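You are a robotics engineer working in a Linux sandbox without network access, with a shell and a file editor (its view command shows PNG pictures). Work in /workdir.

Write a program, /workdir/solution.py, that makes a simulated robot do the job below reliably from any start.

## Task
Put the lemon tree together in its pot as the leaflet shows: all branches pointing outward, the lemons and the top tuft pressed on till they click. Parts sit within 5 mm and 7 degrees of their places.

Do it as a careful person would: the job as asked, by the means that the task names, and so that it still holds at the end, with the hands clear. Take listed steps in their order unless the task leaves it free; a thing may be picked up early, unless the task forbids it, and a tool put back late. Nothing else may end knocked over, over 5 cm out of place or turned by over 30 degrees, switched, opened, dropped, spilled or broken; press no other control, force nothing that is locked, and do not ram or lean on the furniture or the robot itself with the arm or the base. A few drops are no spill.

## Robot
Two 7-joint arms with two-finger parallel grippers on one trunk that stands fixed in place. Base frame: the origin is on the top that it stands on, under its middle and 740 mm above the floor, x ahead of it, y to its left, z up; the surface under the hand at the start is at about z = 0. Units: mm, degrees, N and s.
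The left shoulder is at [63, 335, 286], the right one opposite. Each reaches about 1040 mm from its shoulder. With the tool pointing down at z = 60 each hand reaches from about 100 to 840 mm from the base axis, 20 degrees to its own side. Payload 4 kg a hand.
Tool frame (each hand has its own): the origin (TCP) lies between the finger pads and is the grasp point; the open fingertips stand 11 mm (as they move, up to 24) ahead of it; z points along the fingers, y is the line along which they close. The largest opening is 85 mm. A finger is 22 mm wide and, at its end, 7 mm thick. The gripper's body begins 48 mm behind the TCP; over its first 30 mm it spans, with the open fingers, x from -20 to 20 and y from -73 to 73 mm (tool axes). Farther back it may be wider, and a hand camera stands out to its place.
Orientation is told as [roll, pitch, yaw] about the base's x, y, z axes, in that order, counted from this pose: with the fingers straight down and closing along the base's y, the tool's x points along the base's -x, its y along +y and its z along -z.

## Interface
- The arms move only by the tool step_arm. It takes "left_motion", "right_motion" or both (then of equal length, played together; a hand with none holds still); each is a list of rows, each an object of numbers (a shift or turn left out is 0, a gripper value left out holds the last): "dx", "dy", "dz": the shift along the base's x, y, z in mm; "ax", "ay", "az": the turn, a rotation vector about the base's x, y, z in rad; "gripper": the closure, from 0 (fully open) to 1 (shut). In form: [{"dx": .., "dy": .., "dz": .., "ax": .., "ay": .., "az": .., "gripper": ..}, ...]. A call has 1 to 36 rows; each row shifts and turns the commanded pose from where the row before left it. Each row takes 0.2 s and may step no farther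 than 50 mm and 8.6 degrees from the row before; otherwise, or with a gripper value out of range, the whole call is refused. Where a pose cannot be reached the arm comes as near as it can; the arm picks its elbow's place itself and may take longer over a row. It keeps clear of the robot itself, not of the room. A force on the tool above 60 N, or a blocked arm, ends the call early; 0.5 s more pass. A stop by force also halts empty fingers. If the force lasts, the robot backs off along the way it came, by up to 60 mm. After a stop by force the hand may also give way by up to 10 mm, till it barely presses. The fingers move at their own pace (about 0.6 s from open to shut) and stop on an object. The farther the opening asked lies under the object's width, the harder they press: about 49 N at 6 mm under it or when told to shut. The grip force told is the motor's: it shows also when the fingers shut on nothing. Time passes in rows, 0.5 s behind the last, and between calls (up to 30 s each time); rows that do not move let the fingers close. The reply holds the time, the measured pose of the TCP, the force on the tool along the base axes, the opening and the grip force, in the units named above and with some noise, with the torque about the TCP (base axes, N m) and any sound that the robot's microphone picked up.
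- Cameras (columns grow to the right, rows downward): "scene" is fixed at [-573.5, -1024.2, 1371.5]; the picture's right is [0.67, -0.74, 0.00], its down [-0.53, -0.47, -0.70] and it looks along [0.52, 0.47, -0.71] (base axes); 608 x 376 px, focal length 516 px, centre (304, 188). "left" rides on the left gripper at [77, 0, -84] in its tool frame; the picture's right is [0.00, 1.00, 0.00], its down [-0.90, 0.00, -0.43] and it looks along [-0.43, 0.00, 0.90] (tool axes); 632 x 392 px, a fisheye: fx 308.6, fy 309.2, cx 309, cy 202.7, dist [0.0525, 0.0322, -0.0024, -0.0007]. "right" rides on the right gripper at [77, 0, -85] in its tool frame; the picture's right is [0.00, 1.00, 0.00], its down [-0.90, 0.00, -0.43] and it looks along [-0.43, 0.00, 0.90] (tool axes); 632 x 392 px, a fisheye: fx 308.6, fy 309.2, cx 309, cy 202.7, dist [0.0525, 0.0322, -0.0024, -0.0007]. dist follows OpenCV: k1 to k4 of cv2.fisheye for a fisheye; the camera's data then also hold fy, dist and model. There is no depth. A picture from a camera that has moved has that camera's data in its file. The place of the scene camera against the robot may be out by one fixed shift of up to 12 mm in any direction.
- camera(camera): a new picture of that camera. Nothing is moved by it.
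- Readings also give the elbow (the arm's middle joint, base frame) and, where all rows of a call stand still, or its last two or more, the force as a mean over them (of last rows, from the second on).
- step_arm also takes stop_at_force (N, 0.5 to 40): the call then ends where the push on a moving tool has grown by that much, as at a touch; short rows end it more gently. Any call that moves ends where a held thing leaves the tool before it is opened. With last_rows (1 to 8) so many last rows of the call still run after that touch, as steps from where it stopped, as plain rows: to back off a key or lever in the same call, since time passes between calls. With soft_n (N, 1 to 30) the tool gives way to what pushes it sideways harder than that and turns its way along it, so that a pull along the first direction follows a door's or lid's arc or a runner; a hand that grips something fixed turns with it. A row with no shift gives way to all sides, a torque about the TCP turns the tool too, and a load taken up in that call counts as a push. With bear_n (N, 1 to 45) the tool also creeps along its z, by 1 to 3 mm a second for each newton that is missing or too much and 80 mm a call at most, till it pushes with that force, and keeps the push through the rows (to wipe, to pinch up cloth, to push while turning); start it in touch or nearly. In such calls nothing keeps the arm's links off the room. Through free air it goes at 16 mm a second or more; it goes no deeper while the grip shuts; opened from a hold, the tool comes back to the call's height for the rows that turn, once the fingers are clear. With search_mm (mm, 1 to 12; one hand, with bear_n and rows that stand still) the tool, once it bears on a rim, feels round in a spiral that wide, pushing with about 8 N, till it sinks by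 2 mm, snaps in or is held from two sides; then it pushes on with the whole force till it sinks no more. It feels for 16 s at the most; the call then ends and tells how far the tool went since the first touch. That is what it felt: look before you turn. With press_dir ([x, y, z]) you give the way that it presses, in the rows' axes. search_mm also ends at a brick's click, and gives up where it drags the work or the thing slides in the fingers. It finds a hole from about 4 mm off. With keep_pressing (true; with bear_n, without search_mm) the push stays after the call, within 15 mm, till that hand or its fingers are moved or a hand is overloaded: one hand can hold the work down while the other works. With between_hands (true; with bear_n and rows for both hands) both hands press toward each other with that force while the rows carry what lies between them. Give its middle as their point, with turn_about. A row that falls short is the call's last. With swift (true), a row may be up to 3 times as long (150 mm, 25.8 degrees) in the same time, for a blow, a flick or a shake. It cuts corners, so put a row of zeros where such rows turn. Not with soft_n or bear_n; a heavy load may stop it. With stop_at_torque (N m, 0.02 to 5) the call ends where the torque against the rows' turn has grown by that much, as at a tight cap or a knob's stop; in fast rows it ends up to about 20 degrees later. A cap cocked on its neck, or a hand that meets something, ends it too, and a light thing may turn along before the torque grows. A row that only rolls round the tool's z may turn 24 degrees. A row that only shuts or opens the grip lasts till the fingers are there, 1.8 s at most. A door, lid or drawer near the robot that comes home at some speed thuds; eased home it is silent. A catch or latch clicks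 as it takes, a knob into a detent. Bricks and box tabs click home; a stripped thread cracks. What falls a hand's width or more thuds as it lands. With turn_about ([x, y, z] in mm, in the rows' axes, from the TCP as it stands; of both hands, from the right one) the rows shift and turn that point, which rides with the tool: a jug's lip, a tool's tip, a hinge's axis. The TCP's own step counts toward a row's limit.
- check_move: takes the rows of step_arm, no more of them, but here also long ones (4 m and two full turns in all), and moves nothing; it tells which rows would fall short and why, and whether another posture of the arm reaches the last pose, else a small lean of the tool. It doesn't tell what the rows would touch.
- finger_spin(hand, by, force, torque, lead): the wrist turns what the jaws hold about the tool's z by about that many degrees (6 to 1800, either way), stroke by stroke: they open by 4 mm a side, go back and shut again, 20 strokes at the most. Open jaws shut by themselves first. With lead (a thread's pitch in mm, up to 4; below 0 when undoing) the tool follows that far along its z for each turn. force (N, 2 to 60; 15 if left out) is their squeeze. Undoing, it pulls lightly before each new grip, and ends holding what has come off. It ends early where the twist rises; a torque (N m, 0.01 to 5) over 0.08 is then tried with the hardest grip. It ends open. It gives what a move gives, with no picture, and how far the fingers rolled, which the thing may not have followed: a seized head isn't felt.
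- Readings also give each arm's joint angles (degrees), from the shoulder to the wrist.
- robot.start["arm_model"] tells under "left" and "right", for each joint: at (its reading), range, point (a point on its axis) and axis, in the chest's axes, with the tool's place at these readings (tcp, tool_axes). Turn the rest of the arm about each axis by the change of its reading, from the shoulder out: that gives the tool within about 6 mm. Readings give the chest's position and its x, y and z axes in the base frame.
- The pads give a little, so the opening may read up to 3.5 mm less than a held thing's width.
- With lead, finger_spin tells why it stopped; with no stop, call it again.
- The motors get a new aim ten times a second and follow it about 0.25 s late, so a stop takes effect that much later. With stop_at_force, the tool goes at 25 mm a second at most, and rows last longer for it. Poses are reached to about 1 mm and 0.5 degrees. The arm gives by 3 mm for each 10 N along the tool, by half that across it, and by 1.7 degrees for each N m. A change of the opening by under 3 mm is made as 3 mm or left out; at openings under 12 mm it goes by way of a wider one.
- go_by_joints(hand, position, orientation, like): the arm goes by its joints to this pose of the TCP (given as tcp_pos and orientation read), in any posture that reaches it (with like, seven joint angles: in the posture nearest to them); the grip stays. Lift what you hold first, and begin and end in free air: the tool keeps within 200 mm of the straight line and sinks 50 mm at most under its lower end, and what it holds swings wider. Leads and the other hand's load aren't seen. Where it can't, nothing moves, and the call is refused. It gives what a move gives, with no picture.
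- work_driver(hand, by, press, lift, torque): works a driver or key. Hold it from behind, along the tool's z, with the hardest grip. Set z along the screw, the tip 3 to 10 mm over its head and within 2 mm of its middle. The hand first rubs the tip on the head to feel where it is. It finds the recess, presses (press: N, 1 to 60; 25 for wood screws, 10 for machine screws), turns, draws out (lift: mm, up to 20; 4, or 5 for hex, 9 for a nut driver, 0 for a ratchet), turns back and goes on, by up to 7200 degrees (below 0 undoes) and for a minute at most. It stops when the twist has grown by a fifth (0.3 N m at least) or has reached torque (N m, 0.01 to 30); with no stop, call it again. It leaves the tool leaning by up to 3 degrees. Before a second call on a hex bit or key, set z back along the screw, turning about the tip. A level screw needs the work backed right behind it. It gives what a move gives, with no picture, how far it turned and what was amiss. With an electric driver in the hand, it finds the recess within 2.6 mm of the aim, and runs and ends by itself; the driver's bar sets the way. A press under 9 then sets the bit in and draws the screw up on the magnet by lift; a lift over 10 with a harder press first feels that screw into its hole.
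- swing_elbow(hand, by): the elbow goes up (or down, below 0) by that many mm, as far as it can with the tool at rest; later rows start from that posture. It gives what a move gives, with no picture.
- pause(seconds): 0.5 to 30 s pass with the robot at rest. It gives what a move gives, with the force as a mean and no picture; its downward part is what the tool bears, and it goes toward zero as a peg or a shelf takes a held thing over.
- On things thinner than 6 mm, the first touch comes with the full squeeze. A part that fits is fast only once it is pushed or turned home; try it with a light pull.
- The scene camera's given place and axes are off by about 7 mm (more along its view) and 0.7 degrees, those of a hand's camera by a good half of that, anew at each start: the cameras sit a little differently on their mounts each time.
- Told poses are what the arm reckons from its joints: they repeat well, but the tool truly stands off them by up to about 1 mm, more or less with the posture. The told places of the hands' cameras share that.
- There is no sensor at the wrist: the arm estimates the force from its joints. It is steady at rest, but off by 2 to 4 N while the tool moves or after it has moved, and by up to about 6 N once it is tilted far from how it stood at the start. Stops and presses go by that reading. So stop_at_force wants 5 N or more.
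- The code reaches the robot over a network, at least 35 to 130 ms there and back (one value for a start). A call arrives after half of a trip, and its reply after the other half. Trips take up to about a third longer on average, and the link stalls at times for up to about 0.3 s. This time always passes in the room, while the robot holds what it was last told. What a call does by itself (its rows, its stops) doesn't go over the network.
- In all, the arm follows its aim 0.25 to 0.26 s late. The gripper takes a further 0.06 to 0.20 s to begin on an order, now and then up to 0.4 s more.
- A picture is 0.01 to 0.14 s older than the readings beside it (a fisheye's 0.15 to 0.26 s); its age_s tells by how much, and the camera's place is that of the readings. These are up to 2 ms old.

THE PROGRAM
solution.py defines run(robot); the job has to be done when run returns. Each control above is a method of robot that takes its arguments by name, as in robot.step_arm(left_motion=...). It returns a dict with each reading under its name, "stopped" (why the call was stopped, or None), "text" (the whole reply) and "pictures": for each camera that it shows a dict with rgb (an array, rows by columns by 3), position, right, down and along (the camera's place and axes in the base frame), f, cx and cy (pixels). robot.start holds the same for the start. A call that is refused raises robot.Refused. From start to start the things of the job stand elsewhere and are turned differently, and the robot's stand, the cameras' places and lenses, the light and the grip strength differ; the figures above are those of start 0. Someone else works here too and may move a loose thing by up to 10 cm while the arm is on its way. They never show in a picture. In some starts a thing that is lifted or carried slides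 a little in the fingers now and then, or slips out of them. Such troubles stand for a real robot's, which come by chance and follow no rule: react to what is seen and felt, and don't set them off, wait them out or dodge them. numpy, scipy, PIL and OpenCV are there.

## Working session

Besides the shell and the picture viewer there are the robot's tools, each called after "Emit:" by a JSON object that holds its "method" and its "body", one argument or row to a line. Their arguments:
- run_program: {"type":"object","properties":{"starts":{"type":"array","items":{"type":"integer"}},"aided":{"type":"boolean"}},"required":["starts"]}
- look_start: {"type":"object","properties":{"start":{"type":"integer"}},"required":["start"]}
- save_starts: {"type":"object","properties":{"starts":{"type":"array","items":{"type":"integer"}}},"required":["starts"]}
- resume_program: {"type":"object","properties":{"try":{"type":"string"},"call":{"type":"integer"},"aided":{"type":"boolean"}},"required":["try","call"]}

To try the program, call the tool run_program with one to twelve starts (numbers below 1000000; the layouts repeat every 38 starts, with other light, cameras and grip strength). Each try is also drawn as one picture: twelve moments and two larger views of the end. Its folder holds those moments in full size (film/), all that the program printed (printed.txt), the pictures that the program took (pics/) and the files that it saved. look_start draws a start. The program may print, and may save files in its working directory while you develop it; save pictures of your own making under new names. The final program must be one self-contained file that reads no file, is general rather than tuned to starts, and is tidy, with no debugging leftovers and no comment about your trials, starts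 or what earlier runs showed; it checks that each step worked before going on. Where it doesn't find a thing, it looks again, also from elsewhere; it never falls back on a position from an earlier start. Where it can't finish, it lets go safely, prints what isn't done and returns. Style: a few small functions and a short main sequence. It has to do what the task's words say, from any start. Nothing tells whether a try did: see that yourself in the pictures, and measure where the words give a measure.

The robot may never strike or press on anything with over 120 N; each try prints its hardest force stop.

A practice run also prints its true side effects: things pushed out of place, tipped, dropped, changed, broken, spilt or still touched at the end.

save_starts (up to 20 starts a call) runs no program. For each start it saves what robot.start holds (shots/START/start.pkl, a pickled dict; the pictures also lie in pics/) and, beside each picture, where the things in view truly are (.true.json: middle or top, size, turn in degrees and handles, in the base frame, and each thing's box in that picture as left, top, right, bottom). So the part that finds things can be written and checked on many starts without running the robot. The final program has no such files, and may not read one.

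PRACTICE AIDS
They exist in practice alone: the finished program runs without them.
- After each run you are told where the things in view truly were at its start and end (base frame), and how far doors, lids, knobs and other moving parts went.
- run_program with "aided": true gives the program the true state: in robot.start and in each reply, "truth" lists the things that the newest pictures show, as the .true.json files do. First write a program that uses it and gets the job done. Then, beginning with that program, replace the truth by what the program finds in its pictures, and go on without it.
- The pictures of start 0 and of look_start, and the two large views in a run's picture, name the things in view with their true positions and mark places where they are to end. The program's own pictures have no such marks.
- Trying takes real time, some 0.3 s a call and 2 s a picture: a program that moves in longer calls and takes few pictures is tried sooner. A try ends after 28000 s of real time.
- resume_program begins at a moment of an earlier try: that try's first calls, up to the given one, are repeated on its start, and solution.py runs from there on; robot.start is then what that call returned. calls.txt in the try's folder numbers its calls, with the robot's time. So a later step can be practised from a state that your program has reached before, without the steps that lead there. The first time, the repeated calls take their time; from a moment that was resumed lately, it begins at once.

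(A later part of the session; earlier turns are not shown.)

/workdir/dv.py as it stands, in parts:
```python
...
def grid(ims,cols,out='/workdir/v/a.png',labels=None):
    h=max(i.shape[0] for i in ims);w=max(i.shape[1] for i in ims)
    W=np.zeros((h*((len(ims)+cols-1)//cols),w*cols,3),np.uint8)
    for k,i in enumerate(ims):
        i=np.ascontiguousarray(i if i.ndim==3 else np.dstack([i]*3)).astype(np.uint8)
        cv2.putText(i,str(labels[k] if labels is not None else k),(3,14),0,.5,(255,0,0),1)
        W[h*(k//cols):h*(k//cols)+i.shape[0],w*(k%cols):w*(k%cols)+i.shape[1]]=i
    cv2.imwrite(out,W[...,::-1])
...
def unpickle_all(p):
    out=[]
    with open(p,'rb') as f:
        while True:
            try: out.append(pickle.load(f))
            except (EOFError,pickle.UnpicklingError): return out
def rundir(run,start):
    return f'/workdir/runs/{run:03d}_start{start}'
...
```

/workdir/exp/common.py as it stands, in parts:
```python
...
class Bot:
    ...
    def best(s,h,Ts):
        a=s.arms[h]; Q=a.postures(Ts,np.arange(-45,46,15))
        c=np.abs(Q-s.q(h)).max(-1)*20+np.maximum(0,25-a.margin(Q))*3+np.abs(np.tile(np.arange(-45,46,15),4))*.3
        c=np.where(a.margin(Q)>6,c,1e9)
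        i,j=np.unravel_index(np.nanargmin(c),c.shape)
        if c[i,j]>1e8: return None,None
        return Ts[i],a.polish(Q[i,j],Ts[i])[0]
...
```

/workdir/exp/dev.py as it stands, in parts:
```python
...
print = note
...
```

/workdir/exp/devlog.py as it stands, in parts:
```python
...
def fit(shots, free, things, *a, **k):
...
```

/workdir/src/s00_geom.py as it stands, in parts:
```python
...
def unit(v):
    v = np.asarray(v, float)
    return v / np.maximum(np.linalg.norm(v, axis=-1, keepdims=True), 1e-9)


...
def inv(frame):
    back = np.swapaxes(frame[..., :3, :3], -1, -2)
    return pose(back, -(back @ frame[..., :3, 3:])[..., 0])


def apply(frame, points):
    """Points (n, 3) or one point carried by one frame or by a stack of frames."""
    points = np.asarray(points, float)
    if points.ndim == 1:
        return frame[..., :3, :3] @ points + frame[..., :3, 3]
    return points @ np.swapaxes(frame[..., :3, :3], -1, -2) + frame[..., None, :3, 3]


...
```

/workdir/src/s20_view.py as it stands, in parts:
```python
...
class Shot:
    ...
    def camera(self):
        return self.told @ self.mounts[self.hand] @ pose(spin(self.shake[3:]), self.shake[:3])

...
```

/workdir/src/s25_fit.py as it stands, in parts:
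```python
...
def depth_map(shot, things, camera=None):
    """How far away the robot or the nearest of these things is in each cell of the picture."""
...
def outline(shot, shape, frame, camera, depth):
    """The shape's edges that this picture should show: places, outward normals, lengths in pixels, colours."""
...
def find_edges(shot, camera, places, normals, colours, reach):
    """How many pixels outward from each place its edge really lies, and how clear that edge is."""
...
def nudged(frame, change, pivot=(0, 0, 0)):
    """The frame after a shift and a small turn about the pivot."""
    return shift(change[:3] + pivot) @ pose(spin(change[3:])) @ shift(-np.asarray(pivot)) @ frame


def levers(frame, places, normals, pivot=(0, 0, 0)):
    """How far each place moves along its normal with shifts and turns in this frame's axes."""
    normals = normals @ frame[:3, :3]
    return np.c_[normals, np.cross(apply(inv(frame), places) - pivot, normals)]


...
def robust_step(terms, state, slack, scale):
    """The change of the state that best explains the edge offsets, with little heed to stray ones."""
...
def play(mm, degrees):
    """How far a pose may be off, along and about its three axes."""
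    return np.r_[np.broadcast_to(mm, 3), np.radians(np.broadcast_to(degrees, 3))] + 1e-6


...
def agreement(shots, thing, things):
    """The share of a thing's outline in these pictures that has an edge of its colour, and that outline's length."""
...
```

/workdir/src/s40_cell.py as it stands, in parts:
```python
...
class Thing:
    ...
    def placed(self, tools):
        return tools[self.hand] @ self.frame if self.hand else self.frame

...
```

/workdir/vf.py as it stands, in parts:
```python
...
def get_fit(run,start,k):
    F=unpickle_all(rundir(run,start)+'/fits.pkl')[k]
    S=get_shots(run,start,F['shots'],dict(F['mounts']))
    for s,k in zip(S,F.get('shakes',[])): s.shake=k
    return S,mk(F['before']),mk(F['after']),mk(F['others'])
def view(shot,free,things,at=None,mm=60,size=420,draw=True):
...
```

View /workdir/v/a.png

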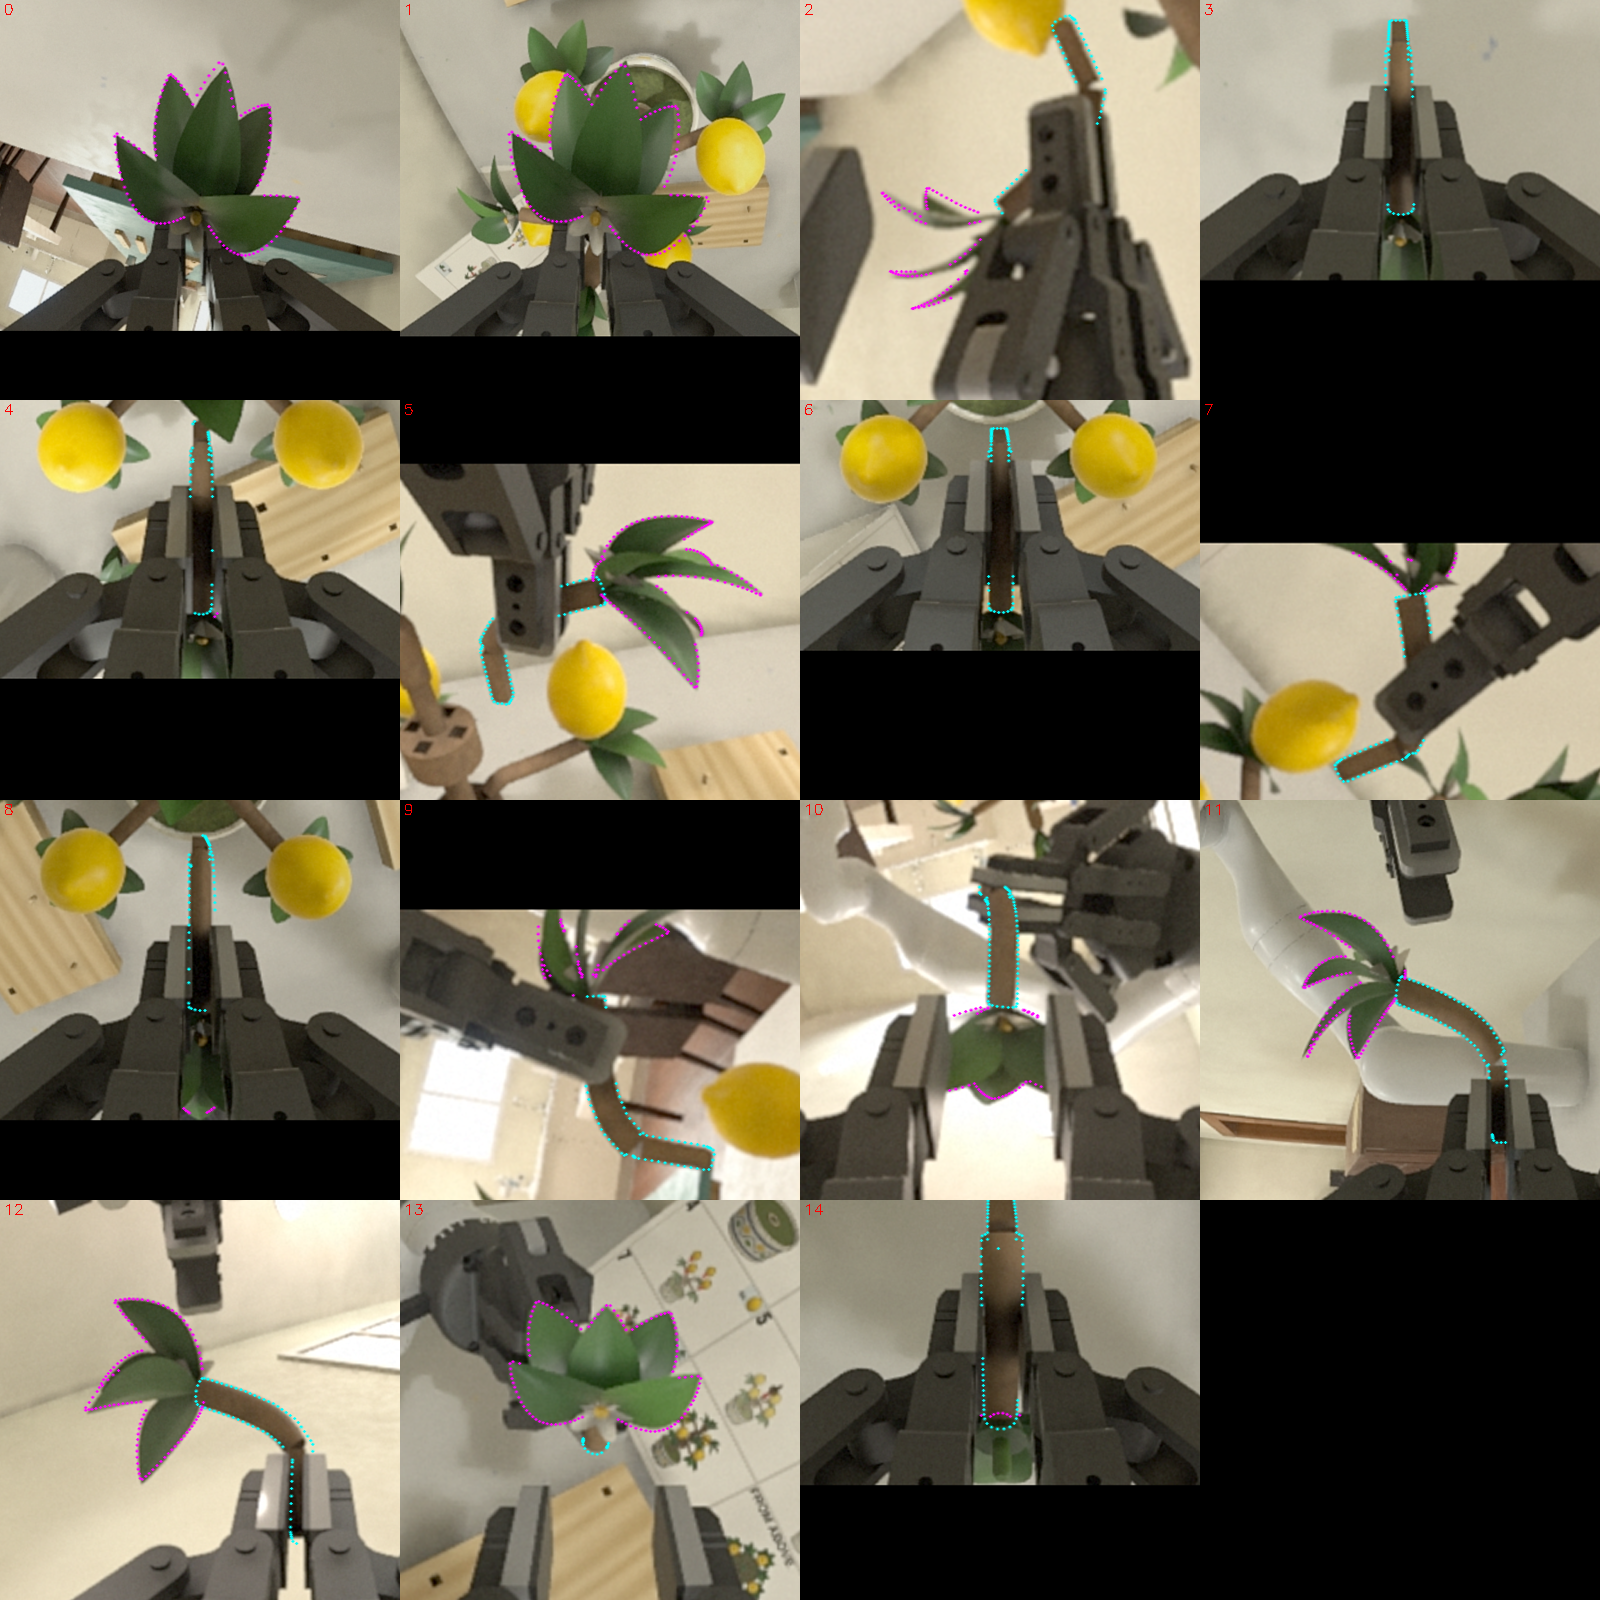

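```bash
cd /workdir; export OMP_NUM_THREADS=1 OPENBLAS_NUM_THREADS=1; for k in 13 2 11 6; do echo "=== $k"; grep -vE '^\S+ \S+ \S+ \S+ +fit' runs/011_start$k/notes.txt | grep -vE "inspected|aimed|lowered|== fetch|sits True|REFUSED" | cut -c1-170 | uniq -f4 | tail -52; done
```

```text
=== 13
[82 t=111 r=185 c=44] known; unseen []
[102 t=185 r=242 c=49]  held left cost 0.5 w 47.5->47.6 tool tilt 35 skew 15 grip 44.1
[105 t=189 r=247 c=49] -- mount left cost 0.4 tool tilt 46
[152 t=278 r=358 c=73]  held left cost 0.4 w 11.2->11.6 tool tilt 39 skew 0 grip 44.1
[155 t=282 r=364 c=74] -- mount left cost 0.1 tool tilt 30
[213 t=380 r=454 c=86]  held left cost 0.9 w 11.2->11.6 tool tilt 2 skew 0 grip 44.6
[216 t=384 r=459 c=87] -- mount left cost 0.1 tool tilt 1
[263 t=459 r=530 c=99]  held left cost 1.0 w 11.2->11.3 tool tilt 13 skew 0 grip 44.7
[266 t=463 r=535 c=99] -- mount left cost 0.5 tool tilt 16
[319 t=548 r=616 c=109]  held left cost 1.5 w 11.2->11.6 tool tilt 47 skew 0 grip 44.6
[322 t=551 r=620 c=109] -- mount left cost 0.7 tool tilt 45
[368 t=623 r=696 c=120]  held left cost 0.0 w 44.6->43.5 tool tilt 0 skew 30 grip 44.4
[371 t=627 r=701 c=120] -- mount left cost 0.0 tool tilt 1
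[404 t=678 r=771 c=125]  pressed True peak 22 off [-3.3 -1.6  3.1] tilt 1.9 F [ 2.8 -0.9 -0.8] w 43.2 truth d=[-3.5  1.7 -0.4] tilt 3/3
[427 t=712 r=804 c=132]  held left cost 0.0 w 44.6->43.5 tool tilt 15 skew 30 grip 44.0
[430 t=716 r=809 c=132] -- mount left cost 0.0 tool tilt 9
[467 t=761 r=874 c=137]  pressed True peak 29 off [ 0.8 -1.  -0.7] tilt 2.6 F [ 1.1 -4.8 -1. ] w 43.5 truth d=[-2.2 -1.1 -1.1] tilt 4/1
[491 t=796 r=907 c=144]  held left cost 0.0 w 44.6->44.1 tool tilt 15 skew 15 grip 43.4
[494 t=800 r=912 c=144] -- mount left cost 0.0 tool tilt 10
[524 t=842 r=969 c=151]  pressed True peak 16 off [ 0.1 -0.1  0. ] tilt 3.1 F [-1.6  1.8  1.5] w 44.1 truth d=[-1.4  1.3 -0.7] tilt 2/1
[547 t=874 r=998 c=157]  held left cost 0.1 w 44.6->43.5 tool tilt 30 skew 45 grip 44.5
[550 t=878 r=1003 c=157] -- mount left cost 0.2 tool tilt 23
[585 t=930 r=1073 c=163]  pressed True peak 25 off [ 0.6 -0.   0.4] tilt 1.7 F [-5.9 -1.2  3.7] w 43.5 truth d=[-0.9  0.3 -0.1] tilt 2/2
[610 t=970 r=1113 c=169]  held right cost 5.8 w 12.2->12.5 tool tilt 41 skew 60 grip 45.1
[613 t=974 r=1118 c=170] -- mount right cost 1.1 tool tilt 59
[669 t=1082 r=1244 c=189]  held right cost 2.2 w 15.8->15.9 tool tilt 30 skew 45 grip 44.7
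[672 t=1086 r=1249 c=190] -- mount right cost 0.1 tool tilt 30
[706 t=1137 r=1328 c=193]  pressed True peak 24 off [ 1.2  0.3 -0.8] tilt 0.4 F [ 1.5  1.9 -3.2] w 15.7 truth d=[ 1.1 -1.3  0.4] tilt 1/0
[731 t=1175 r=1364 c=201]  held right cost 0.7 w 9.5->7.5 tool tilt 29 skew 0 grip 44.7
[734 t=1179 r=1369 c=201] -- mount right cost 0.7 tool tilt 9
[796 t=1290 r=1504 c=224]   stopped go_by_joints stopped (left hand): the force on the tool passed its limit at 60 N (the readings are from after the stop); the commanded
[796 t=1290 r=1504 c=224] Trying again, as the left arm did not arrive: stopped (left hand): the force on the tool passed its limit at 60 N (the readings are from after t
[813 t=1330 r=1540 c=232]  held left cost 2.6 w 9.5->8.1 tool tilt 32 skew 15 grip 45.1
[816 t=1334 r=1544 c=232] -- mount left cost 1.4 tool tilt 15
[834 t=1366 r=1586 c=238] Trying again, as the sprig does not show between the fingers.
[834 t=1366 r=1586 c=238] -- mount left cost 3.9 tool tilt 14
[887 t=1464 r=1703 c=260]  held right cost 8.8 w 7.8->6.4 tool tilt 35 skew 90 grip 43.4
[890 t=1468 r=1710 c=262] -- pass right 7.3
[900 t=1493 r=1739 c=267] Trying again, as the sprig does not show between the fingers.
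[900 t=1493 r=1742 c=269] -- pass right 7.3
[910 t=1510 r=1759 c=271]  held left cost 7.3 w 9.5->10.7 tool tilt 56 skew 0 grip 45.1
[917 t=1516 r=1766 c=271] -- mount left cost 0.0 tool tilt 8
[983 t=1641 r=1902 c=295]  held left cost 17.6 w 9.5->7.5 tool tilt 20 skew 15 grip 44.2
[986 t=1645 r=1907 c=296] -- pass left 13.6
[1004 t=1674 r=1938 c=298]  held right cost 13.6 w 7.8->6.1 tool tilt 80 skew 0 grip 43.0
[1011 t=1680 r=1947 c=300] -- pass right 7.6
[1023 t=1704 r=1974 c=302]  held left cost 7.6 w 9.5->7.2 tool tilt 65 skew 0 grip 44.8
[1030 t=1711 r=1983 c=302] -- mount left cost 1.8 tool tilt 9
[1081 t=1784 r=2087 c=317] == check
[1095 t=1817 r=2116 c=327] The tree is put together.
=== 2
[448 t=741 r=833 c=151]  held left cost 0.0 w 44.6->43.2 tool tilt 0 skew 30 grip 49.4
[451 t=745 r=838 c=151] -- mount left cost 0.0 tool tilt 0
[481 t=792 r=902 c=157]  pressed True peak 18 off [-0.1 -0.1  0.2] tilt 1.2 F [-1.   1.2  2.6] w 43.2 truth d=[ 1.5 -0.3 -0.6] tilt 2/3
[509 t=848 r=950 c=167]  held right cost 0.0 w 44.6->43.2 tool tilt 15 skew 60 grip 49.1
[512 t=852 r=956 c=167] -- mount right cost 0.0 tool tilt 12
[554 t=907 r=1035 c=170]  pressed True peak 30 off [ 0.9 -1.4  0. ] tilt 2.5 F [4.4 0.3 2.7] w 43.2 truth d=[ 0.9 -0.2 -0.5] tilt 2/0
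[581 t=951 r=1073 c=175] Trying again, as the fingers did not get round the lemon.
[597 t=980 r=1098 c=180]  held left cost 0.0 w 44.6->43.2 tool tilt 15 skew 30 grip 49.5
[600 t=984 r=1103 c=180] -- mount left cost 0.0 tool tilt 9
[639 t=1035 r=1178 c=186]  pressed True peak 27 off [-0.6 -0.4  0.6] tilt 4.5 F [-1.2  4.   3.1] w 43.2 truth d=[-0.6  0.5  0.5] tilt 2/2
[669 t=1105 r=1255 c=213]  held right cost 7.1 w 41.6->41.6 tool tilt 30 skew 90 grip 49.6
[672 t=1109 r=1263 c=217] -- pass right 6.0
[689 t=1144 r=1304 c=222]  held left cost 6.0 w 41.6->41.6 tool tilt 12 skew 0 grip 49.7
[696 t=1150 r=1311 c=222] -- mount left cost 0.0 tool tilt 0
[754 t=1251 r=1420 c=238]  held left cost 2.2 w 15.8->15.5 tool tilt 30 skew 60 grip 49.7
[757 t=1254 r=1425 c=239] -- mount left cost 0.1 tool tilt 29
[795 t=1308 r=1513 c=250]  pressed True peak 27 off [-0.6  0.3  1.1] tilt 0.4 F [1.9 3.5 0.8] w 15.5 truth d=[ 1.1 -0.6 -0.4] tilt 1/0
[829 t=1394 r=1597 c=280]  held left cost 1.1 w 9.5->7.6 tool tilt 29 skew 0 grip 49.7
[832 t=1398 r=1602 c=280] -- mount left cost 0.1 tool tilt 9
[889 t=1492 r=1710 c=297]  held right cost 1.4 w 9.5->7.6 tool tilt 32 skew 0 grip 49.9
[892 t=1496 r=1715 c=297] -- mount right cost 0.0 tool tilt 12
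[943 t=1597 r=1828 c=323]  held left cost 2.1 w 9.5->7.6 tool tilt 29 skew 0 grip 49.3
[946 t=1601 r=1832 c=323] -- mount left cost 4.1 tool tilt 8
[965 t=1642 r=1881 c=333] Trying again, as the sprig does not show between the fingers.
[965 t=1642 r=1882 c=333] -- mount left cost 2.0 tool tilt 7
[985 t=1679 r=1926 c=340] Trying again, as the sprig does not show between the fingers.
[985 t=1679 r=1929 c=343] -- pass left 13.4
[995 t=1699 r=1952 c=346] Trying again, as the sprig does not show between the fingers.
[995 t=1699 r=1955 c=348] -- mount left cost 9.5 tool tilt 9
[1016 t=1748 r=2029 c=353]   SEARCH ['the left tool went since the first touch: [1.2, 0.1, -1.4]']
[1022 t=1754 r=2039 c=353] Trying again, as the sprig did not go in.
[1022 t=1754 r=2039 c=353] -- mount left cost 3.8 tool tilt 6
[1041 t=1784 r=2079 c=360] Trying again, as the sprig does not show between the fingers.
[1041 t=1784 r=2082 c=362] -- pass left 13.3
[1055 t=1806 r=2109 c=365] Trying again, as the sprig does not show between the fingers.
[1055 t=1806 r=2109 c=365] -- put down left
[1065 t=1833 r=2134 c=366] -- search table
[1115 t=1908 r=2194 c=373]  unseen []
[1132 t=1951 r=2231 c=385]  held left cost 4.3 w 9.5->7.6 tool tilt 29 skew 0 grip 49.3
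[1135 t=1955 r=2236 c=385] -- mount left cost 4.3 tool tilt 8
[1173 t=2023 r=2337 c=395]   stopped step_arm stopped in row 3 (left hand): it sank and bears again, or is held from two sides; the commanded pose is now the measured one
[1173 t=2023 r=2337 c=395]   SEARCH ['the left tool went since the first touch: [1.6, 1.9, -11.3]', 'stopped in row 3 (left hand): it sank and bears again, or is held fro
[1179 t=2029 r=2350 c=395] Trying again, as the sprig did not go in.
[1179 t=2029 r=2350 c=395] -- mount left cost 5.4 tool tilt 4
[1213 t=2088 r=2451 c=404]   stopped step_arm stopped in row 3 (left hand): it sank and bears again, or is held from two sides; the commanded pose is now the measured one
[1213 t=2088 r=2451 c=404]   SEARCH ['the left tool went since the first touch: [5.0, -1.7, -21.6]', 'stopped in row 3 (left hand): it sank and bears again, or is held fr
[1245 t=2144 r=2510 c=415]  held right cost 11.0 w 7.8->5.9 tool tilt 24 skew 0 grip 47.2
[1248 t=2148 r=2516 c=417] -- pass right 10.0
[1267 t=2179 r=2551 c=421]  held left cost 10.0 w 9.5->7.3 tool tilt 104 skew 0 grip 49.2
[1274 t=2185 r=2560 c=421] -- mount left cost 3.8 tool tilt 8
[1319 t=2243 r=2645 c=430] == check
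[1334 t=2276 r=2675 c=439] The tree is put together.
=== 11
[591 t=1043 r=1153 c=167]  pressed True peak 26 off [-1.2  0.6 -0.8] tilt 3.8 F [ 0.1 -4.4  1.8] w 43.5 truth d=[ 1.8 -1.2 -1. ] tilt 2/2
[611 t=1074 r=1184 c=174] Trying again, as the thin trunk is not where it was.
[611 t=1074 r=1184 c=174] -- search near thin trunk [ 176. -380.   25.]
[623 t=1092 r=1201 c=177]  unseen []
[639 t=1123 r=1227 c=181]  held left cost 4.6 w 41.6->41.7 tool tilt 48 skew 60 grip 46.1
[642 t=1127 r=1233 c=181] -- mount left cost 1.0 tool tilt 45
[692 t=1200 r=1319 c=193]  held right cost 2.1 w 15.8->15.6 tool tilt 30 skew 60 grip 45.9
[695 t=1205 r=1326 c=193] -- mount right cost 0.1 tool tilt 29
[727 t=1260 r=1406 c=199]  pressed True peak 17 off [-0.8 -0.2 -0.6] tilt 0.4 F [ 0.4 -2.2  5.4] w 15.6 truth d=[ 9.1  1.3 -1.1] tilt 1/1
[752 t=1310 r=1452 c=210]  held right cost 0.7 w 9.5->7.7 tool tilt 7 skew 0 grip 45.6
[755 t=1314 r=1458 c=210] -- mount right cost 0.3 tool tilt 9
[813 t=1428 r=1580 c=227]  held right cost 1.0 w 9.5->7.7 tool tilt 29 skew 0 grip 46.0
[816 t=1432 r=1585 c=227] -- mount right cost 0.6 tool tilt 9
[870 t=1522 r=1690 c=241]  held right cost 1.1 w 9.5->7.7 tool tilt 29 skew 0 grip 45.9
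[873 t=1526 r=1694 c=241] -- mount right cost 0.2 tool tilt 8
[899 t=1579 r=1778 c=245]   SEARCH ['the right tool went since the first touch: [1.4, 0.9, -0.5]']
[905 t=1585 r=1788 c=246] Trying again, as the sprig did not go in.
[905 t=1585 r=1788 c=246] -- mount right cost 0.2 tool tilt 9
[956 t=1690 r=1904 c=270]  held right cost 13.9 w 9.5->7.7 tool tilt 46 skew 0 grip 45.5
[959 t=1694 r=1910 c=272] -- pass right 13.3
[960 t=1703 r=1925 c=278] Trying again, as no clear way for the right arm.
[960 t=1703 r=1928 c=279] -- pass right 13.3
[978 t=1729 r=1957 c=282] Trying again, as the sprig has slid in the fingers.
[978 t=1729 r=1959 c=283] -- pass right 13.3
[988 t=1743 r=1974 c=284]  held left cost 13.3 w 7.8->5.6 tool tilt 97 skew 0 grip 43.1
[995 t=1750 r=1985 c=286] -- pass left 7.3
[1004 t=1766 r=2003 c=287] Trying again, as the sprig does not show between the fingers.
[1004 t=1766 r=2004 c=289] -- pass left 7.3
[1012 t=1778 r=2018 c=290] Trying again, as the sprig does not show between the fingers.
[1012 t=1778 r=2020 c=292] -- pass left 7.3
[1021 t=1792 r=2035 c=293] Trying again, as the sprig does not show between the fingers.
[1021 t=1792 r=2035 c=293] -- put down left
[1021 t=1792 r=2035 c=293] Trying again, as no place to put the sprig down.
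[1021 t=1792 r=2035 c=293] -- put down left
[1021 t=1792 r=2035 c=293] Trying again, as no place to put the sprig down.
[1021 t=1792 r=2035 c=293] -- put down left
[1021 t=1792 r=2035 c=293] Trying again, as no place to put the sprig down.
[1021 t=1792 r=2035 c=293] -- put down left
[1021 t=1792 r=2035 c=293] Trying again, as no place to put the sprig down.
[1021 t=1792 r=2035 c=293] -- put down left
[1021 t=1792 r=2035 c=294] Trying again, as no place to put the sprig down.
[1021 t=1792 r=2035 c=294] -- put down left
[1021 t=1792 r=2035 c=294] Trying again, as no place to put the sprig down.
[1021 t=1792 r=2035 c=294] -- put down left
[1021 t=1792 r=2035 c=294] Trying again, as no place to put the sprig down.
[1021 t=1792 r=2035 c=294] -- put down left
[1021 t=1792 r=2036 c=294] Trying again, as no place to put the sprig down.
[1021 t=1792 r=2036 c=294] -- put down left
[1021 t=1792 r=2036 c=294] Trying again, as no place to put the sprig down.
[1021 t=1792 r=2036 c=294] Stopping, as a sprig could not be put on.
[1021 t=1792 r=2036 c=294] -- put down left
[1025 t=1805 r=2047 c=294] Not done: 1 sprig not on.
=== 6
[77 t=108 r=172 c=36] known; unseen []
[92 t=160 r=216 c=41]  held right cost 0.6 w 47.5->47.5 tool tilt 35 skew 0 grip 37.4
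[95 t=164 r=222 c=42] -- mount right cost 0.4 tool tilt 45
[127 t=216 r=296 c=56] shut in [('sprig', array([ 365., -262.,   20.]))]
[138 t=245 r=319 c=58] Trying again, as the sprig is not where it was.
[138 t=245 r=319 c=58] -- search near sprig [ 364. -262.   22.]
[154 t=274 r=347 c=62]  unseen []
[154 t=274 r=351 c=65] shut in [('sprig', array([ 410., -227.,   20.]))]
[173 t=316 r=383 c=70]  held right cost 20.9 w 7.8->7.3 tool tilt 2 skew 75 grip 37.3
[176 t=320 r=388 c=70] -- put down right
[176 t=320 r=388 c=71] Trying again, as no place to put the sprig down.
[176 t=320 r=388 c=71] -- put down right
[176 t=320 r=388 c=71] Trying again, as no place to put the sprig down.
[176 t=320 r=388 c=71] -- put down right
[176 t=320 r=388 c=71] Trying again, as no place to put the sprig down.
[176 t=320 r=388 c=71] -- put down right
[176 t=320 r=388 c=71] Trying again, as no place to put the sprig down.
[176 t=320 r=388 c=71] -- put down right
[176 t=320 r=388 c=71] Trying again, as no place to put the sprig down.
[176 t=320 r=388 c=71] -- put down right
[176 t=320 r=388 c=71] Trying again, as no place to put the sprig down.
[176 t=320 r=388 c=71] -- put down right
[176 t=320 r=389 c=71] Trying again, as no place to put the sprig down.
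[176 t=320 r=389 c=71] -- put down right
[176 t=320 r=389 c=71] Trying again, as no place to put the sprig down.
[176 t=320 r=389 c=71] -- put down right
[176 t=320 r=389 c=71] Trying again, as no place to put the sprig down.
[176 t=320 r=389 c=71] -- put down right
[176 t=320 r=389 c=71] Trying again, as no place to put the sprig down.
[176 t=320 r=389 c=71] -- put down right
[176 t=320 r=389 c=71] Trying again, as no place to put the sprig down.
[176 t=320 r=389 c=71] -- put down right
[176 t=320 r=389 c=71] Trying again, as no place to put the sprig down.
[176 t=320 r=389 c=71] -- put down right
[176 t=320 r=389 c=72] Trying again, as no place to put the sprig down.
[176 t=320 r=389 c=72] Stopping, as a branch could not be put on.
[176 t=320 r=389 c=72] -- put down right
[178 t=326 r=395 c=72] Not done: 4 branch not on, 4 lemon not on, 1 thin trunk not on, 1 tuft not on, 4 sprig not on.
```

```bash
cd /workdir; export OMP_NUM_THREADS=1 OPENBLAS_NUM_THREADS=1; cat > t32.py <<'E'
from vf import *
I={s['n']:s for s in unpickle_all(rundir(11,0)+'/shots.pkl')}
for n in sorted(I):
    if n in (914,920,927,931,1229) or 1234<n<1260 or 1360<n<1384:
        s=I[n]; print(n,s['hand'],s['widths'])
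        for t in s['truth']:
            if 'sprig' in t['name'] and 'board' not in t['name'] and (t['centre'][2]>260 or t['centre'][2]<150): print('    ',{k:v for k,v in t.items() if k not in('name','box')})
E
python3 t32.py
```

```text
914 right {'left': 84.8, 'right': 25.6}
     {'centre': [178.0, -361.0, 25.0], 'size': [105.0, 56.0, 73.0], 'yaw': 4.0, 'tilt': 14, 'foot_top_z': [-22.0, 73.0]}
     {'centre': [314.0, -543.0, 20.0], 'size': [105.0, 56.0, 73.0], 'yaw': 94.0, 'tilt': 20, 'foot_top_z': [-32.0, 72.0]}
920 right {'left': 84.8, 'right': 8.0}
     {'centre': [178.0, -361.0, 25.0], 'size': [105.0, 56.0, 73.0], 'yaw': 4.0, 'tilt': 14, 'foot_top_z': [-22.0, 73.0]}
     {'centre': [314.0, -543.0, 75.0], 'size': [105.0, 56.0, 73.0], 'yaw': 93.0, 'tilt': 20, 'foot_top_z': [23.0, 127.0]}
927 right {'left': 84.8, 'right': 8.0}
     {'centre': [178.0, -361.0, 25.0], 'size': [105.0, 56.0, 73.0], 'yaw': 4.0, 'tilt': 14, 'foot_top_z': [-22.0, 73.0]}
     {'centre': [375.0, -235.0, 280.0], 'size': [105.0, 56.0, 73.0], 'yaw': -115.0, 'tilt': 4, 'foot_top_z': [240.0, 319.0]}
931 left {'left': 84.8, 'right': 8.0}
     {'centre': [178.0, -361.0, 25.0], 'size': [105.0, 56.0, 73.0], 'yaw': 4.0, 'tilt': 14, 'foot_top_z': [-22.0, 73.0]}
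     {'centre': [375.0, -235.0, 280.0], 'size': [105.0, 56.0, 73.0], 'yaw': -115.0, 'tilt': 4, 'foot_top_z': [240.0, 319.0]}
1229 right {'left': 84.8, 'right': 84.8}
     {'centre': [113.0, -388.0, 32.0], 'size': [105.0, 56.0, 73.0], 'yaw': 47.0, 'tilt': 169, 'foot_top_z': [-13.0, 78.0]}
1240 right {'left': 84.8, 'right': 6.1}
     {'centre': [116.0, -389.0, 88.0], 'size': [105.0, 56.0, 73.0], 'yaw': 45.0, 'tilt': 169, 'foot_top_z': [41.0, 134.0]}
1248 left {'left': 25.3, 'right': 6.1}
     {'centre': [408.0, 203.0, 354.0], 'size': [105.0, 56.0, 73.0], 'yaw': 172.0, 'tilt': 84, 'foot_top_z': [291.0, 416.0]}
1250 right {'left': 25.3, 'right': 6.1}
     {'centre': [408.0, 203.0, 354.0], 'size': [105.0, 56.0, 73.0], 'yaw': 172.0, 'tilt': 84, 'foot_top_z': [291.0, 416.0]}
1255 left {'left': 25.3, 'right': 6.1}
     {'centre': [413.0, 142.0, 327.0], 'size': [105.0, 56.0, 73.0], 'yaw': 160.0, 'tilt': 81, 'foot_top_z': [263.0, 390.0]}
1257 right {'left': 25.3, 'right': 6.1}
     {'centre': [413.0, 142.0, 327.0], 'size': [105.0, 56.0, 73.0], 'yaw': 160.0, 'tilt': 81, 'foot_top_z': [263.0, 390.0]}
1362 left {'left': 24.0, 'right': 84.8}
     {'centre': [280.0, 322.0, 32.0], 'size': [105.0, 56.0, 73.0], 'yaw': 78.0, 'tilt': 169, 'foot_top_z': [-13.0, 78.0]}
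1368 left {'left': 6.1, 'right': 84.8}
     {'centre': [281.0, 322.0, 89.0], 'size': [105.0, 56.0, 73.0], 'yaw': 77.0, 'tilt': 168, 'foot_top_z': [42.0, 136.0]}
1381 left {'left': 6.1, 'right': 25.3}
     {'centre': [377.0, 181.0, 313.0], 'size': [105.0, 56.0, 73.0], 'yaw': 92.0, 'tilt': 64, 'foot_top_z': [243.0, 382.0]}
1383 right {'left': 6.1, 'right': 25.3}
     {'centre': [377.0, 181.0, 313.0], 'size': [105.0, 56.0, 73.0], 'yaw': 92.0, 'tilt': 64, 'foot_top_z': [243.0, 382.0]}
```

```bash
cd /workdir; export OMP_NUM_THREADS=1 OPENBLAS_NUM_THREADS=1; cat > t33.py <<'E'
from vf import *
import sys, copy
np.set_printoptions(precision=2,suppress=True,linewidth=170)
def strained(shape,M,c):
    sh=copy.copy(shape); N=np.linalg.inv(M)
    sh.points=(shape.points-c)@M+c; e=shape.edges.copy(); e[:,0]=(e[:,0]-c)@M+c; e[:,1]=e[:,1]@M; e[:,2]=e[:,2]@M; e[:,3:]=unit(e[:,3:]@N); sh.edges=e
    return sh
B=[np.outer(X,X),np.outer(Y,Y),np.outer(Z,Z),np.outer(X,Y)+np.outer(Y,X),np.outer(X,Z)+np.outer(Z,X),np.outer(Y,Z)+np.outer(Z,Y)]
ims=[]
for arg in sys.argv[1:]:
    start,ks=arg.split(':'); start=int(start); S=[]
    for k in map(int,ks.split(',')):
        s,b,a,o=get_fit(11,start,k); S+=[x for x in s if x.n not in [y.n for y in S]]
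    p=a[0]; things=o+[p]; base=p.shape; best=None
    for F in (a[0].frame.copy(),b[0].frame):
        p.frame=F; c=apply(inv(F),np.array([0,0,10.])); d=F[1,:3]; M=np.eye(3)-0.25*np.outer(d,d)
        for it,span in enumerate((8,6,4,3,3,2,2)):
            p.shape=strained(base,M,c); fit(S,{p:play(3,5)},things,span,[play(.3,.05)]*len(S))
            J=[];r=[];w=[]
            for s in S:
                T=p.placed(s.tools); P,N,L,C=outline(s,p.shape,T,s.camera,depth_map(s,things))
                if len(P)<6: continue
                off,cl=find_edges(s,s.camera,P,N,C,span); N=N*s.focal[0]/np.linalg.norm(P-s.camera[:3,3],axis=1)[:,None]
                loc=(apply(inv(T),P)-c)@np.linalg.inv(M); n=N@T[:3,:3]
                J.append(np.c_[levers(T,P,N,c),np.stack([((loc@Bk)*n).sum(1) for Bk in B],1)]); r.append(off); w.append(cl*np.minimum(L,4)/4)
            J,r,w=map(np.concatenate,(J,r,w))
            st=robust_step([(np.arange(12),r,w,J)],np.zeros(12),np.r_[play(2,3),np.full(6,.03)],.25*span)
            M=M+np.tensordot(st[6:],B,1); p.frame=p.frame@nudged(np.eye(4),st[:6],c)
        p.shape=strained(base,M,c); g=agreement(S,p,things)[0]
        if best is None or g>best[0]: best=(g,M,p.frame,p.shape)
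    g,M,p.frame,p.shape=best
    print(arg,len(S),'w',S[0].info['widths'][p.hand],'ag %.2f'%g,'d',p.frame[1,:3],'diag',np.diag(M),'xy xz yz',M[[0,0,1],[1,2,2]])
    ims+=[view(s,[p],o,mm=65,size=400) for s in S[-2:]]
grid(ims,4)
E
grep -E "in hand" runs/011_start{13,2,9,11}/notes.txt | tail -90 | awk '{print $1,$5,$8,$9,$10,$11}' | sed 's/runs.011_start//; s/.notes.txt//' | grep -E "^(13:\[(8|9|10)|2:\[(9|1[0-9][0-9][0-9])|9:\[(9|10)|11:\[(9|10))" | paste - - - | head -40; python3 t33.py 0:156,158,161 0:204,205,206 0:213,214,215 0:129,130,131 0:148,149,150
```

```text
2:[900 fit136 1.1mm 0.8d ag=0.77 0.59/0.89	2:[946 fit144 1.0mm 3.9d ag=0.23 0.23	2:[953 fit146 9.9mm 15.8d ag=0.31 0.30/0.32
2:[963 fit149 8.7mm 13.7d ag=0.40 0.25/0.51/0.60	2:[974 fit151 1.3mm 2.3d ag=0.41 0.24/0.75	2:[983 fit154 0.7mm 0.7d ag=0.41 0.24/0.72/0.35
2:[995 fit155 0.6mm 1.7d ag=0.36 0.23/0.57	2:[1003 fit157 1.0mm 2.1d ag=0.44 0.25/0.81	2:[1030 fit162 2.2mm 3.6d ag=0.26 0.23/0.36
2:[1039 fit165 1.6mm 1.0d ag=0.34 0.20/0.36/0.57	2:[1055 fit166 3.1mm 2.5d ag=0.35 0.27/0.46	2:[1135 fit169 0.5mm 1.3d ag=0.44 0.44
2:[1143 fit171 1.5mm 3.0d ag=0.55 0.59/0.54	2:[1190 fit178 0.6mm 9.4d ag=0.41 0.22/0.43	2:[1248 fit188 0.7mm 1.5d ag=0.84 0.84
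2:[1264 fit189 1.3mm 2.5d ag=0.62 0.57/0.85	2:[1274 fit190 0.3mm 3.5d ag=0.65 0.70/0.61	2:[1285 fit192 2.2mm 2.4d ag=0.75 0.64/0.82
9:[95 fit5 0.9mm 0.6d ag=0.89 0.89	9:[102 fit6 0.6mm 0.7d ag=0.92 0.90/0.94	9:[917 fit149 1.3mm 0.6d ag=0.72 0.48/0.81
9:[964 fit158 13.1mm 21.7d ag=0.26 0.26	9:[971 fit159 7.6mm 8.8d ag=0.31 0.16/0.37	9:[980 fit160 2.5mm 4.5d ag=0.38 0.10/0.49
9:[988 fit161 0.6mm 1.1d ag=0.35 0.06/0.45	9:[997 fit162 0.8mm 0.7d ag=0.38 0.12/0.47	9:[1005 fit163 1.0mm 1.0d ag=0.37 0.09/0.49
9:[1013 fit164 1.2mm 0.8d ag=0.34 0.10/0.47	11:[102 fit5 0.5mm 0.4d ag=0.98 0.98	11:[915 fit145 1.7mm 2.5d ag=0.79 0.70/0.86
11:[959 fit153 2.5mm 3.3d ag=0.43 0.43	11:[978 fit154 9.4mm 16.7d ag=0.56 0.37/0.80	11:[985 fit155 6.0mm 0.2d ag=0.57 0.38/0.82
11:[995 fit156 2.5mm 10.6d ag=0.44 0.50/0.37	11:[1004 fit157 1.4mm 7.8d ag=0.38 0.49/0.26	11:[1012 fit158 1.1mm 1.4d ag=0.35 0.48/0.21
11:[1021 fit159 0.4mm 6.9d ag=0.41 0.58/0.24		
0:156,158,161 6 w 8.0 ag 0.80 d [ 0.14 -0.97 -0.21] diag [1.01 0.75 1.  ] xy xz yz [ 0.04 -0.   -0.05]
0:204,205,206 6 w 6.1 ag 0.90 d [-1.    0.01 -0.01] diag [0.74 0.99 1.03] xy xz yz [ 0. -0. -0.]
0:213,214,215 6 w 6.1 ag 0.92 d [-1.    0.02 -0.03] diag [0.74 1.01 1.01] xy xz yz [ 0.01 -0.02  0.  ]
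0:129,130,131 5 w 7.7 ag 0.77 d [-0.    1.    0.01] diag [1.01 0.75 1.01] xy xz yz [ 0.   -0.   -0.01]
0:148,149,150 5 w 7.7 ag 0.83 d [-0.    1.    0.01] diag [1.   0.73 0.99] xy xz yz [ 0.    0.   -0.01]
```

```bash
cd /workdir; export OMP_NUM_THREADS=1 OPENBLAS_NUM_THREADS=1; awk '/^\[(7[7-9][0-9]|80[0-9]|81[0-3]) /' runs/011_start13/notes.txt | cut -c1-260; cat > t34.py <<'E'
from rs import *
np.set_printoptions(precision=1,suppress=True,linewidth=170)
run,start,a,b=map(int,sys.argv[1:5])
log=unpickle_all(rundir(run,start)+'/log.pkl')
for n in range(a,b+1):
    name,kw,r=log[n]
    if isinstance(r,str): print(n,name,'REFUSED'); continue
    if name=='camera': print(n,'camera',kw); continue
    if name=='pause': continue
    h=kw.get('hand') or ('left' if 'left_motion' in kw else 'right')
    k={x:(np.round(v,0) if x!='hand' else v) for x,v in kw.items() if 'motion' not in x and x!='orientation'}
    if name=='step_arm': m=kw[h+'_motion']; k['rows']=(len(m),{x:round(v*len(m),2) for x,v in m[0].items() if abs(v)>1e-3})
    print(n,name,h,k,'->',r[h+'_tcp_pos'],r[h+'_joint angles'] if name!='step_arm' else '','F',r[h+'_contact_force'],r[h+'_grip_width'],(r['stopped'] or '')[:40],r.get('heard') or '')
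E
python3 t34.py 11 13 785 800
```

```text
[774 t=1239 r=1455 c=211]   fit123 relate sprig 1.2mm 1.6d ag=0.78/0.00 thin trunk 0.9mm 0.2d ag=0.73/0.90
[774 t=1239 r=1455 c=212]  lowered off [ 0.6  1.3 -0.4] tilt 1.3 F [ 0.2 -0.3  2.1] w 7.5 truth d=[1.6 2.6 0.1] tilt 1/2
[782 t=1247 r=1464 c=212]   fit124 follow_tree lemon 2.5mm 2.1d ag=0.98/0.88
[782 t=1247 r=1465 c=212]   fit125 relate sprig 1.4mm 2.2d ag=0.78/0.83 thin trunk 0.9mm 0.4d ag=0.76/0.97
[782 t=1247 r=1465 c=212]  sits True [-0.4  0.4  0.5] 2.1d truth d=[ 1.1  1.3 -0.7] tilt 4/4
[782 t=1247 r=1465 c=212] == fetch sprig
[791 t=1267 r=1486 c=219]   fit126 measure sprig 2.0mm 0.6d ag=0.96/0.93
[791 t=1267 r=1486 c=219]  inspected sprig [ 638. -155.   33.] truth d=[ 0.3 -2.3 -0.5] tilt 20/20
[796 t=1290 r=1504 c=224]   stopped go_by_joints stopped (left hand): the force on the tool passed its limit at 60 N (the readings are from after the stop); the commanded pose is now the measured one
[796 t=1290 r=1504 c=224] Trying again, as the left arm did not arrive: stopped (left hand): the force on the tool passed its limit at 60 N (the readings are from after the stop); the commanded pose is now the measured one.
[796 t=1290 r=1504 c=224] == fetch sprig
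[804 t=1310 r=1524 c=230]   fit127 measure sprig 1.5mm 0.1d ag=0.99/0.95
[804 t=1310 r=1524 c=230]  inspected sprig [ 639. -155.   32.] truth d=[-1.1 -2.4 -0.3] tilt 20/20
[810 t=1326 r=1537 c=232]   fit128 measure sprig 0.3mm 0.2d ag=0.99/0.95/0.99
[813 t=1330 r=1540 c=232]  held left cost 2.6 w 9.5->8.1 tool tilt 32 skew 15 grip 45.1
785 step_arm right {'rows': (1, {})} -> [611.7, -100.5, 83.1]  F [-0.2, 0.7, 0.2] 85.3  
787 camera {'camera': 'right'}
788 go_by_joints right {'hand': 'right', 'position': array([ 666., -105.,  196.]), 'like': array([ 32.,  37.,  21.,  82., -21.,  42., -73.])} -> [666.6, -105.0, 196.7] [32.0, 36.9, 20.6, 81.4, -20.5, 42.3, -74.1] F [0.5, 0.7, -4.3] 85.3  
789 go_by_joints right {'hand': 'right', 'position': array([ 617., -140.,  102.]), 'like': array([ 34.,  39.,  24., 102., -41.,  22., -86.])} -> [616.7, -140.2, 102.2] [33.7, 38.5, 22.7, 101.8, -39.5, 22.2, -87.3] F [0.5, 0.9, -3.5] 85.3  
791 camera {'camera': 'right'}
792 step_arm left {'rows': (1, {'gripper': 0.7})} -> [271.7, 387.1, 270.7]  F [3.0, 1.6, 1.3] 25.5  
793 go_by_joints right {'hand': 'right', 'position': array([ 280., -419.,  440.]), 'like': array([ -22.,  -10.,   -0.,   91.,    0.,   99., -128.])} -> [280.5, -418.6, 440.4] [-21.7, -10.0, 0.2, 91.0, 0.2, 99.0, -128.1] F [-0.3, 0.8, -0.8] 85.3  
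794 go_by_joints left {'hand': 'left', 'position': array([284., 384., 326.]), 'like': array([ -85.,   13.,   -6.,  130.,  -43.,   93., -102.])} -> [284.7, 383.7, 326.0] [-83.1, 12.5, -4.1, 129.4, -42.7, 93.1, -101.6] F [4.5, 0.2, 1.5] 25.5  
795 go_by_joints left {'hand': 'left', 'position': array([530., 379., 263.]), 'like': array([-32.,  28.,  -3.,  91., -38.,  74.,  -5.])} -> [529.6, 378.2, 262.9] [-31.6, 28.0, -2.9, 91.2, -38.2, 73.7, -4.8] F [1.5, 0.0, 1.8] 25.5  
796 go_by_joints left {'hand': 'left', 'position': array([712., -80., 328.]), 'like': array([ 22.,  44.,   0.,  53., -34.,  55.,  92.])} -> [712.0, 35.4, 304.0] [12.4, 37.0, -0.4, 68.8, -37.7, 49.1, 78.5] F [1.7, -0.2, 3.3] 25.5 stopped (left hand): the force on the to 
797 go_by_joints left {'hand': 'left', 'position': array([626., -84.,  78.]), 'like': array([ 19.,  59.,  -0.,  73., -63.,  50.,  41.])} -> [625.9, -83.7, 77.1] [17.1, 59.4, -2.8, 72.5, -59.7, 49.2, 39.7] F [2.4, -0.8, 4.0] 25.5  
798 step_arm left {'rows': (1, {})} -> [626.3, -83.9, 77.8]  F [2.6, -0.9, 3.1] 85.3  
800 camera {'camera': 'left'}
```

```bash
cd /workdir; export OMP_NUM_THREADS=1 OPENBLAS_NUM_THREADS=1; cat > t35.py <<'E'
"""when did things move without being held (by the truth in the log)"""
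from dv import *
import sys
run=int(sys.argv[1])
for start in map(int,sys.argv[2:]):
    log=unpickle_all(rundir(run,start)+'/log.pkl'); known=[]; print('start',start); tcp={}
    for n,(name,kw,r) in enumerate(log):
        if isinstance(r,str): continue
        if 'left_tcp_pos' in r: tcp={h:np.array(r[h+'_tcp_pos']) for h in ('left','right')}; w={h:r[h+'_grip_width'] for h in tcp}
        for t in r.get('truth') or []:
            c=np.array(t['centre'],float)
            if any(np.linalg.norm(c-tcp[h])<75 and w[h]<50 for h in tcp) or (c[2]>110 and 'pot' not in t['name']): continue
            same=[k for k in known if k['name']==t['name'] and np.linalg.norm(k['c']-c)<2.5 and abs((k['yaw']-t['yaw']+180)%360-180)<(3 if 'pot' in t['name'] else 999)]
            if same: same[0]['last']=n
            else: known.append(dict(name=t['name'],c=c,first=n,last=n,tilt=t.get('tilt'),yaw=t['yaw']))
    for k in known:
        if k['first']>85:
            prev=[p for p in known if p['name']==k['name'] and p['last']<k['first']]
            p=min(prev,key=lambda p:np.linalg.norm(p['c']-k['c'])) if prev else None
            print('  ',k['name'],k['c'],'tilt',k['tilt'],'yaw',k['yaw'],'seen',k['first'],'-',k['last'],'| before',p and (p['c'],p['tilt'],p['yaw'],p['last']))
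E
python3 t35.py 11 0 2 6 9 11 13
```

```text
start 0
   thick trunk [ 400. -152.   96.] tilt 0 yaw -160.0 seen 125 - 1418 | before (array([ 391., -509.,   18.]), 80, 107.0, 91)
   blossom sprig [299. 326.  20.] tilt 20 yaw -124.0 seen 1076 - 1148 | before (array([ 129., -472.,   20.]), 20, -71.0, 856)
   blossom sprig [ 122. -381.   36.] tilt 179 yaw 58.0 seen 1195 - 1195 | before (array([ 178., -361.,   25.]), 14, 4.0, 1194)
   blossom sprig [ 113. -388.   32.] tilt 169 yaw 47.0 seen 1196 - 1235 | before (array([ 122., -381.,   36.]), 179, 58.0, 1195)
   blossom sprig [280. 322.  32.] tilt 169 yaw 78.0 seen 1297 - 1363 | before (array([299., 326.,  20.]), 20, -124.0, 1148)
   blossom sprig [312. 323.  27.] tilt 143 yaw 176.0 seen 1414 - 1418 | before (array([299., 326.,  20.]), 20, -124.0, 1148)
start 2
   thick trunk [522.  92.  96.] tilt 0 yaw -154.0 seen 121 - 1334 | before (array([173., -12.,  17.]), 79, 151.0, 93)
   blossom sprig [ 525. -315.   18.] tilt 91 yaw -63.0 seen 152 - 990 | before (array([328.,  24.,  27.]), 126, -176.0, 141)
   sprig board [355. -90.  21.] tilt 0 yaw -88.0 seen 161 - 1284 | before None
   lemon board [377. 439.  21.] tilt 0 yaw -82.0 seen 173 - 1279 | before None
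   blossom sprig [ 433. -308.   27.] tilt 143 yaw -129.0 seen 991 - 1243 | before (array([ 525., -315.,   18.]), 91, -63.0, 990)
   blossom sprig [ 325. -301.   20.] tilt 20 yaw -179.0 seen 1065 - 1129 | before (array([ 320., -328.,   20.]), 20, 161.0, 940)
start 6
   thick trunk [ 374. -125.   96.] tilt 0 yaw -166.0 seen 121 - 178 | before (array([ 503., -541.,   17.]), 79, 25.0, 91)
   blossom sprig [ 422. -231.   18.] tilt 91 yaw -111.0 seen 135 - 170 | before (array([ 376., -266.,   18.]), 91, -112.0, 134)
start 9
   sprig board [330. -85.  21.] tilt 0 yaw -90.0 seen 112 - 1016 | before None
   thick trunk [388. 176.  96.] tilt 0 yaw -138.0 seen 121 - 617 | before (array([122., 122.,  17.]), 79, -157.0, 91)
   lemon board [298. 441.  21.] tilt 0 yaw -95.0 seen 132 - 1017 | before None
   painted pot [386. 175.  40.] tilt 0 yaw -50.0 seen 472 - 1017 | before (array([388., 176.,  40.]), 0, -47.0, 471)
   thick trunk [385. 177.  96.] tilt 3 yaw -141.0 seen 472 - 1012 | before (array([122., 122.,  17.]), 79, -157.0, 91)
   thick trunk [385. 174.  96.] tilt 1 yaw -142.0 seen 478 - 733 | before (array([122., 122.,  17.]), 79, -157.0, 91)
start 11
   thick trunk [ 571. -285.   96.] tilt 0 yaw -77.0 seen 130 - 1025 | before (array([ 336., -444.,   48.]), 80, -39.0, 98)
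   thin trunk [ 180. -445.   21.] tilt 91 yaw -179.0 seen 602 - 602 | before (array([ 179., -379.,   21.]), 90, 176.0, 601)
   thin trunk [ 182. -465.   21.] tilt 90 yaw -178.0 seen 603 - 638 | before (array([ 180., -445.,   21.]), 91, -179.0, 602)
start 13
   thick trunk [312. 303.  96.] tilt 0 yaw -87.0 seen 130 - 1095 | before (array([ 233., -125.,   18.]), 80, -75.0, 101)
```

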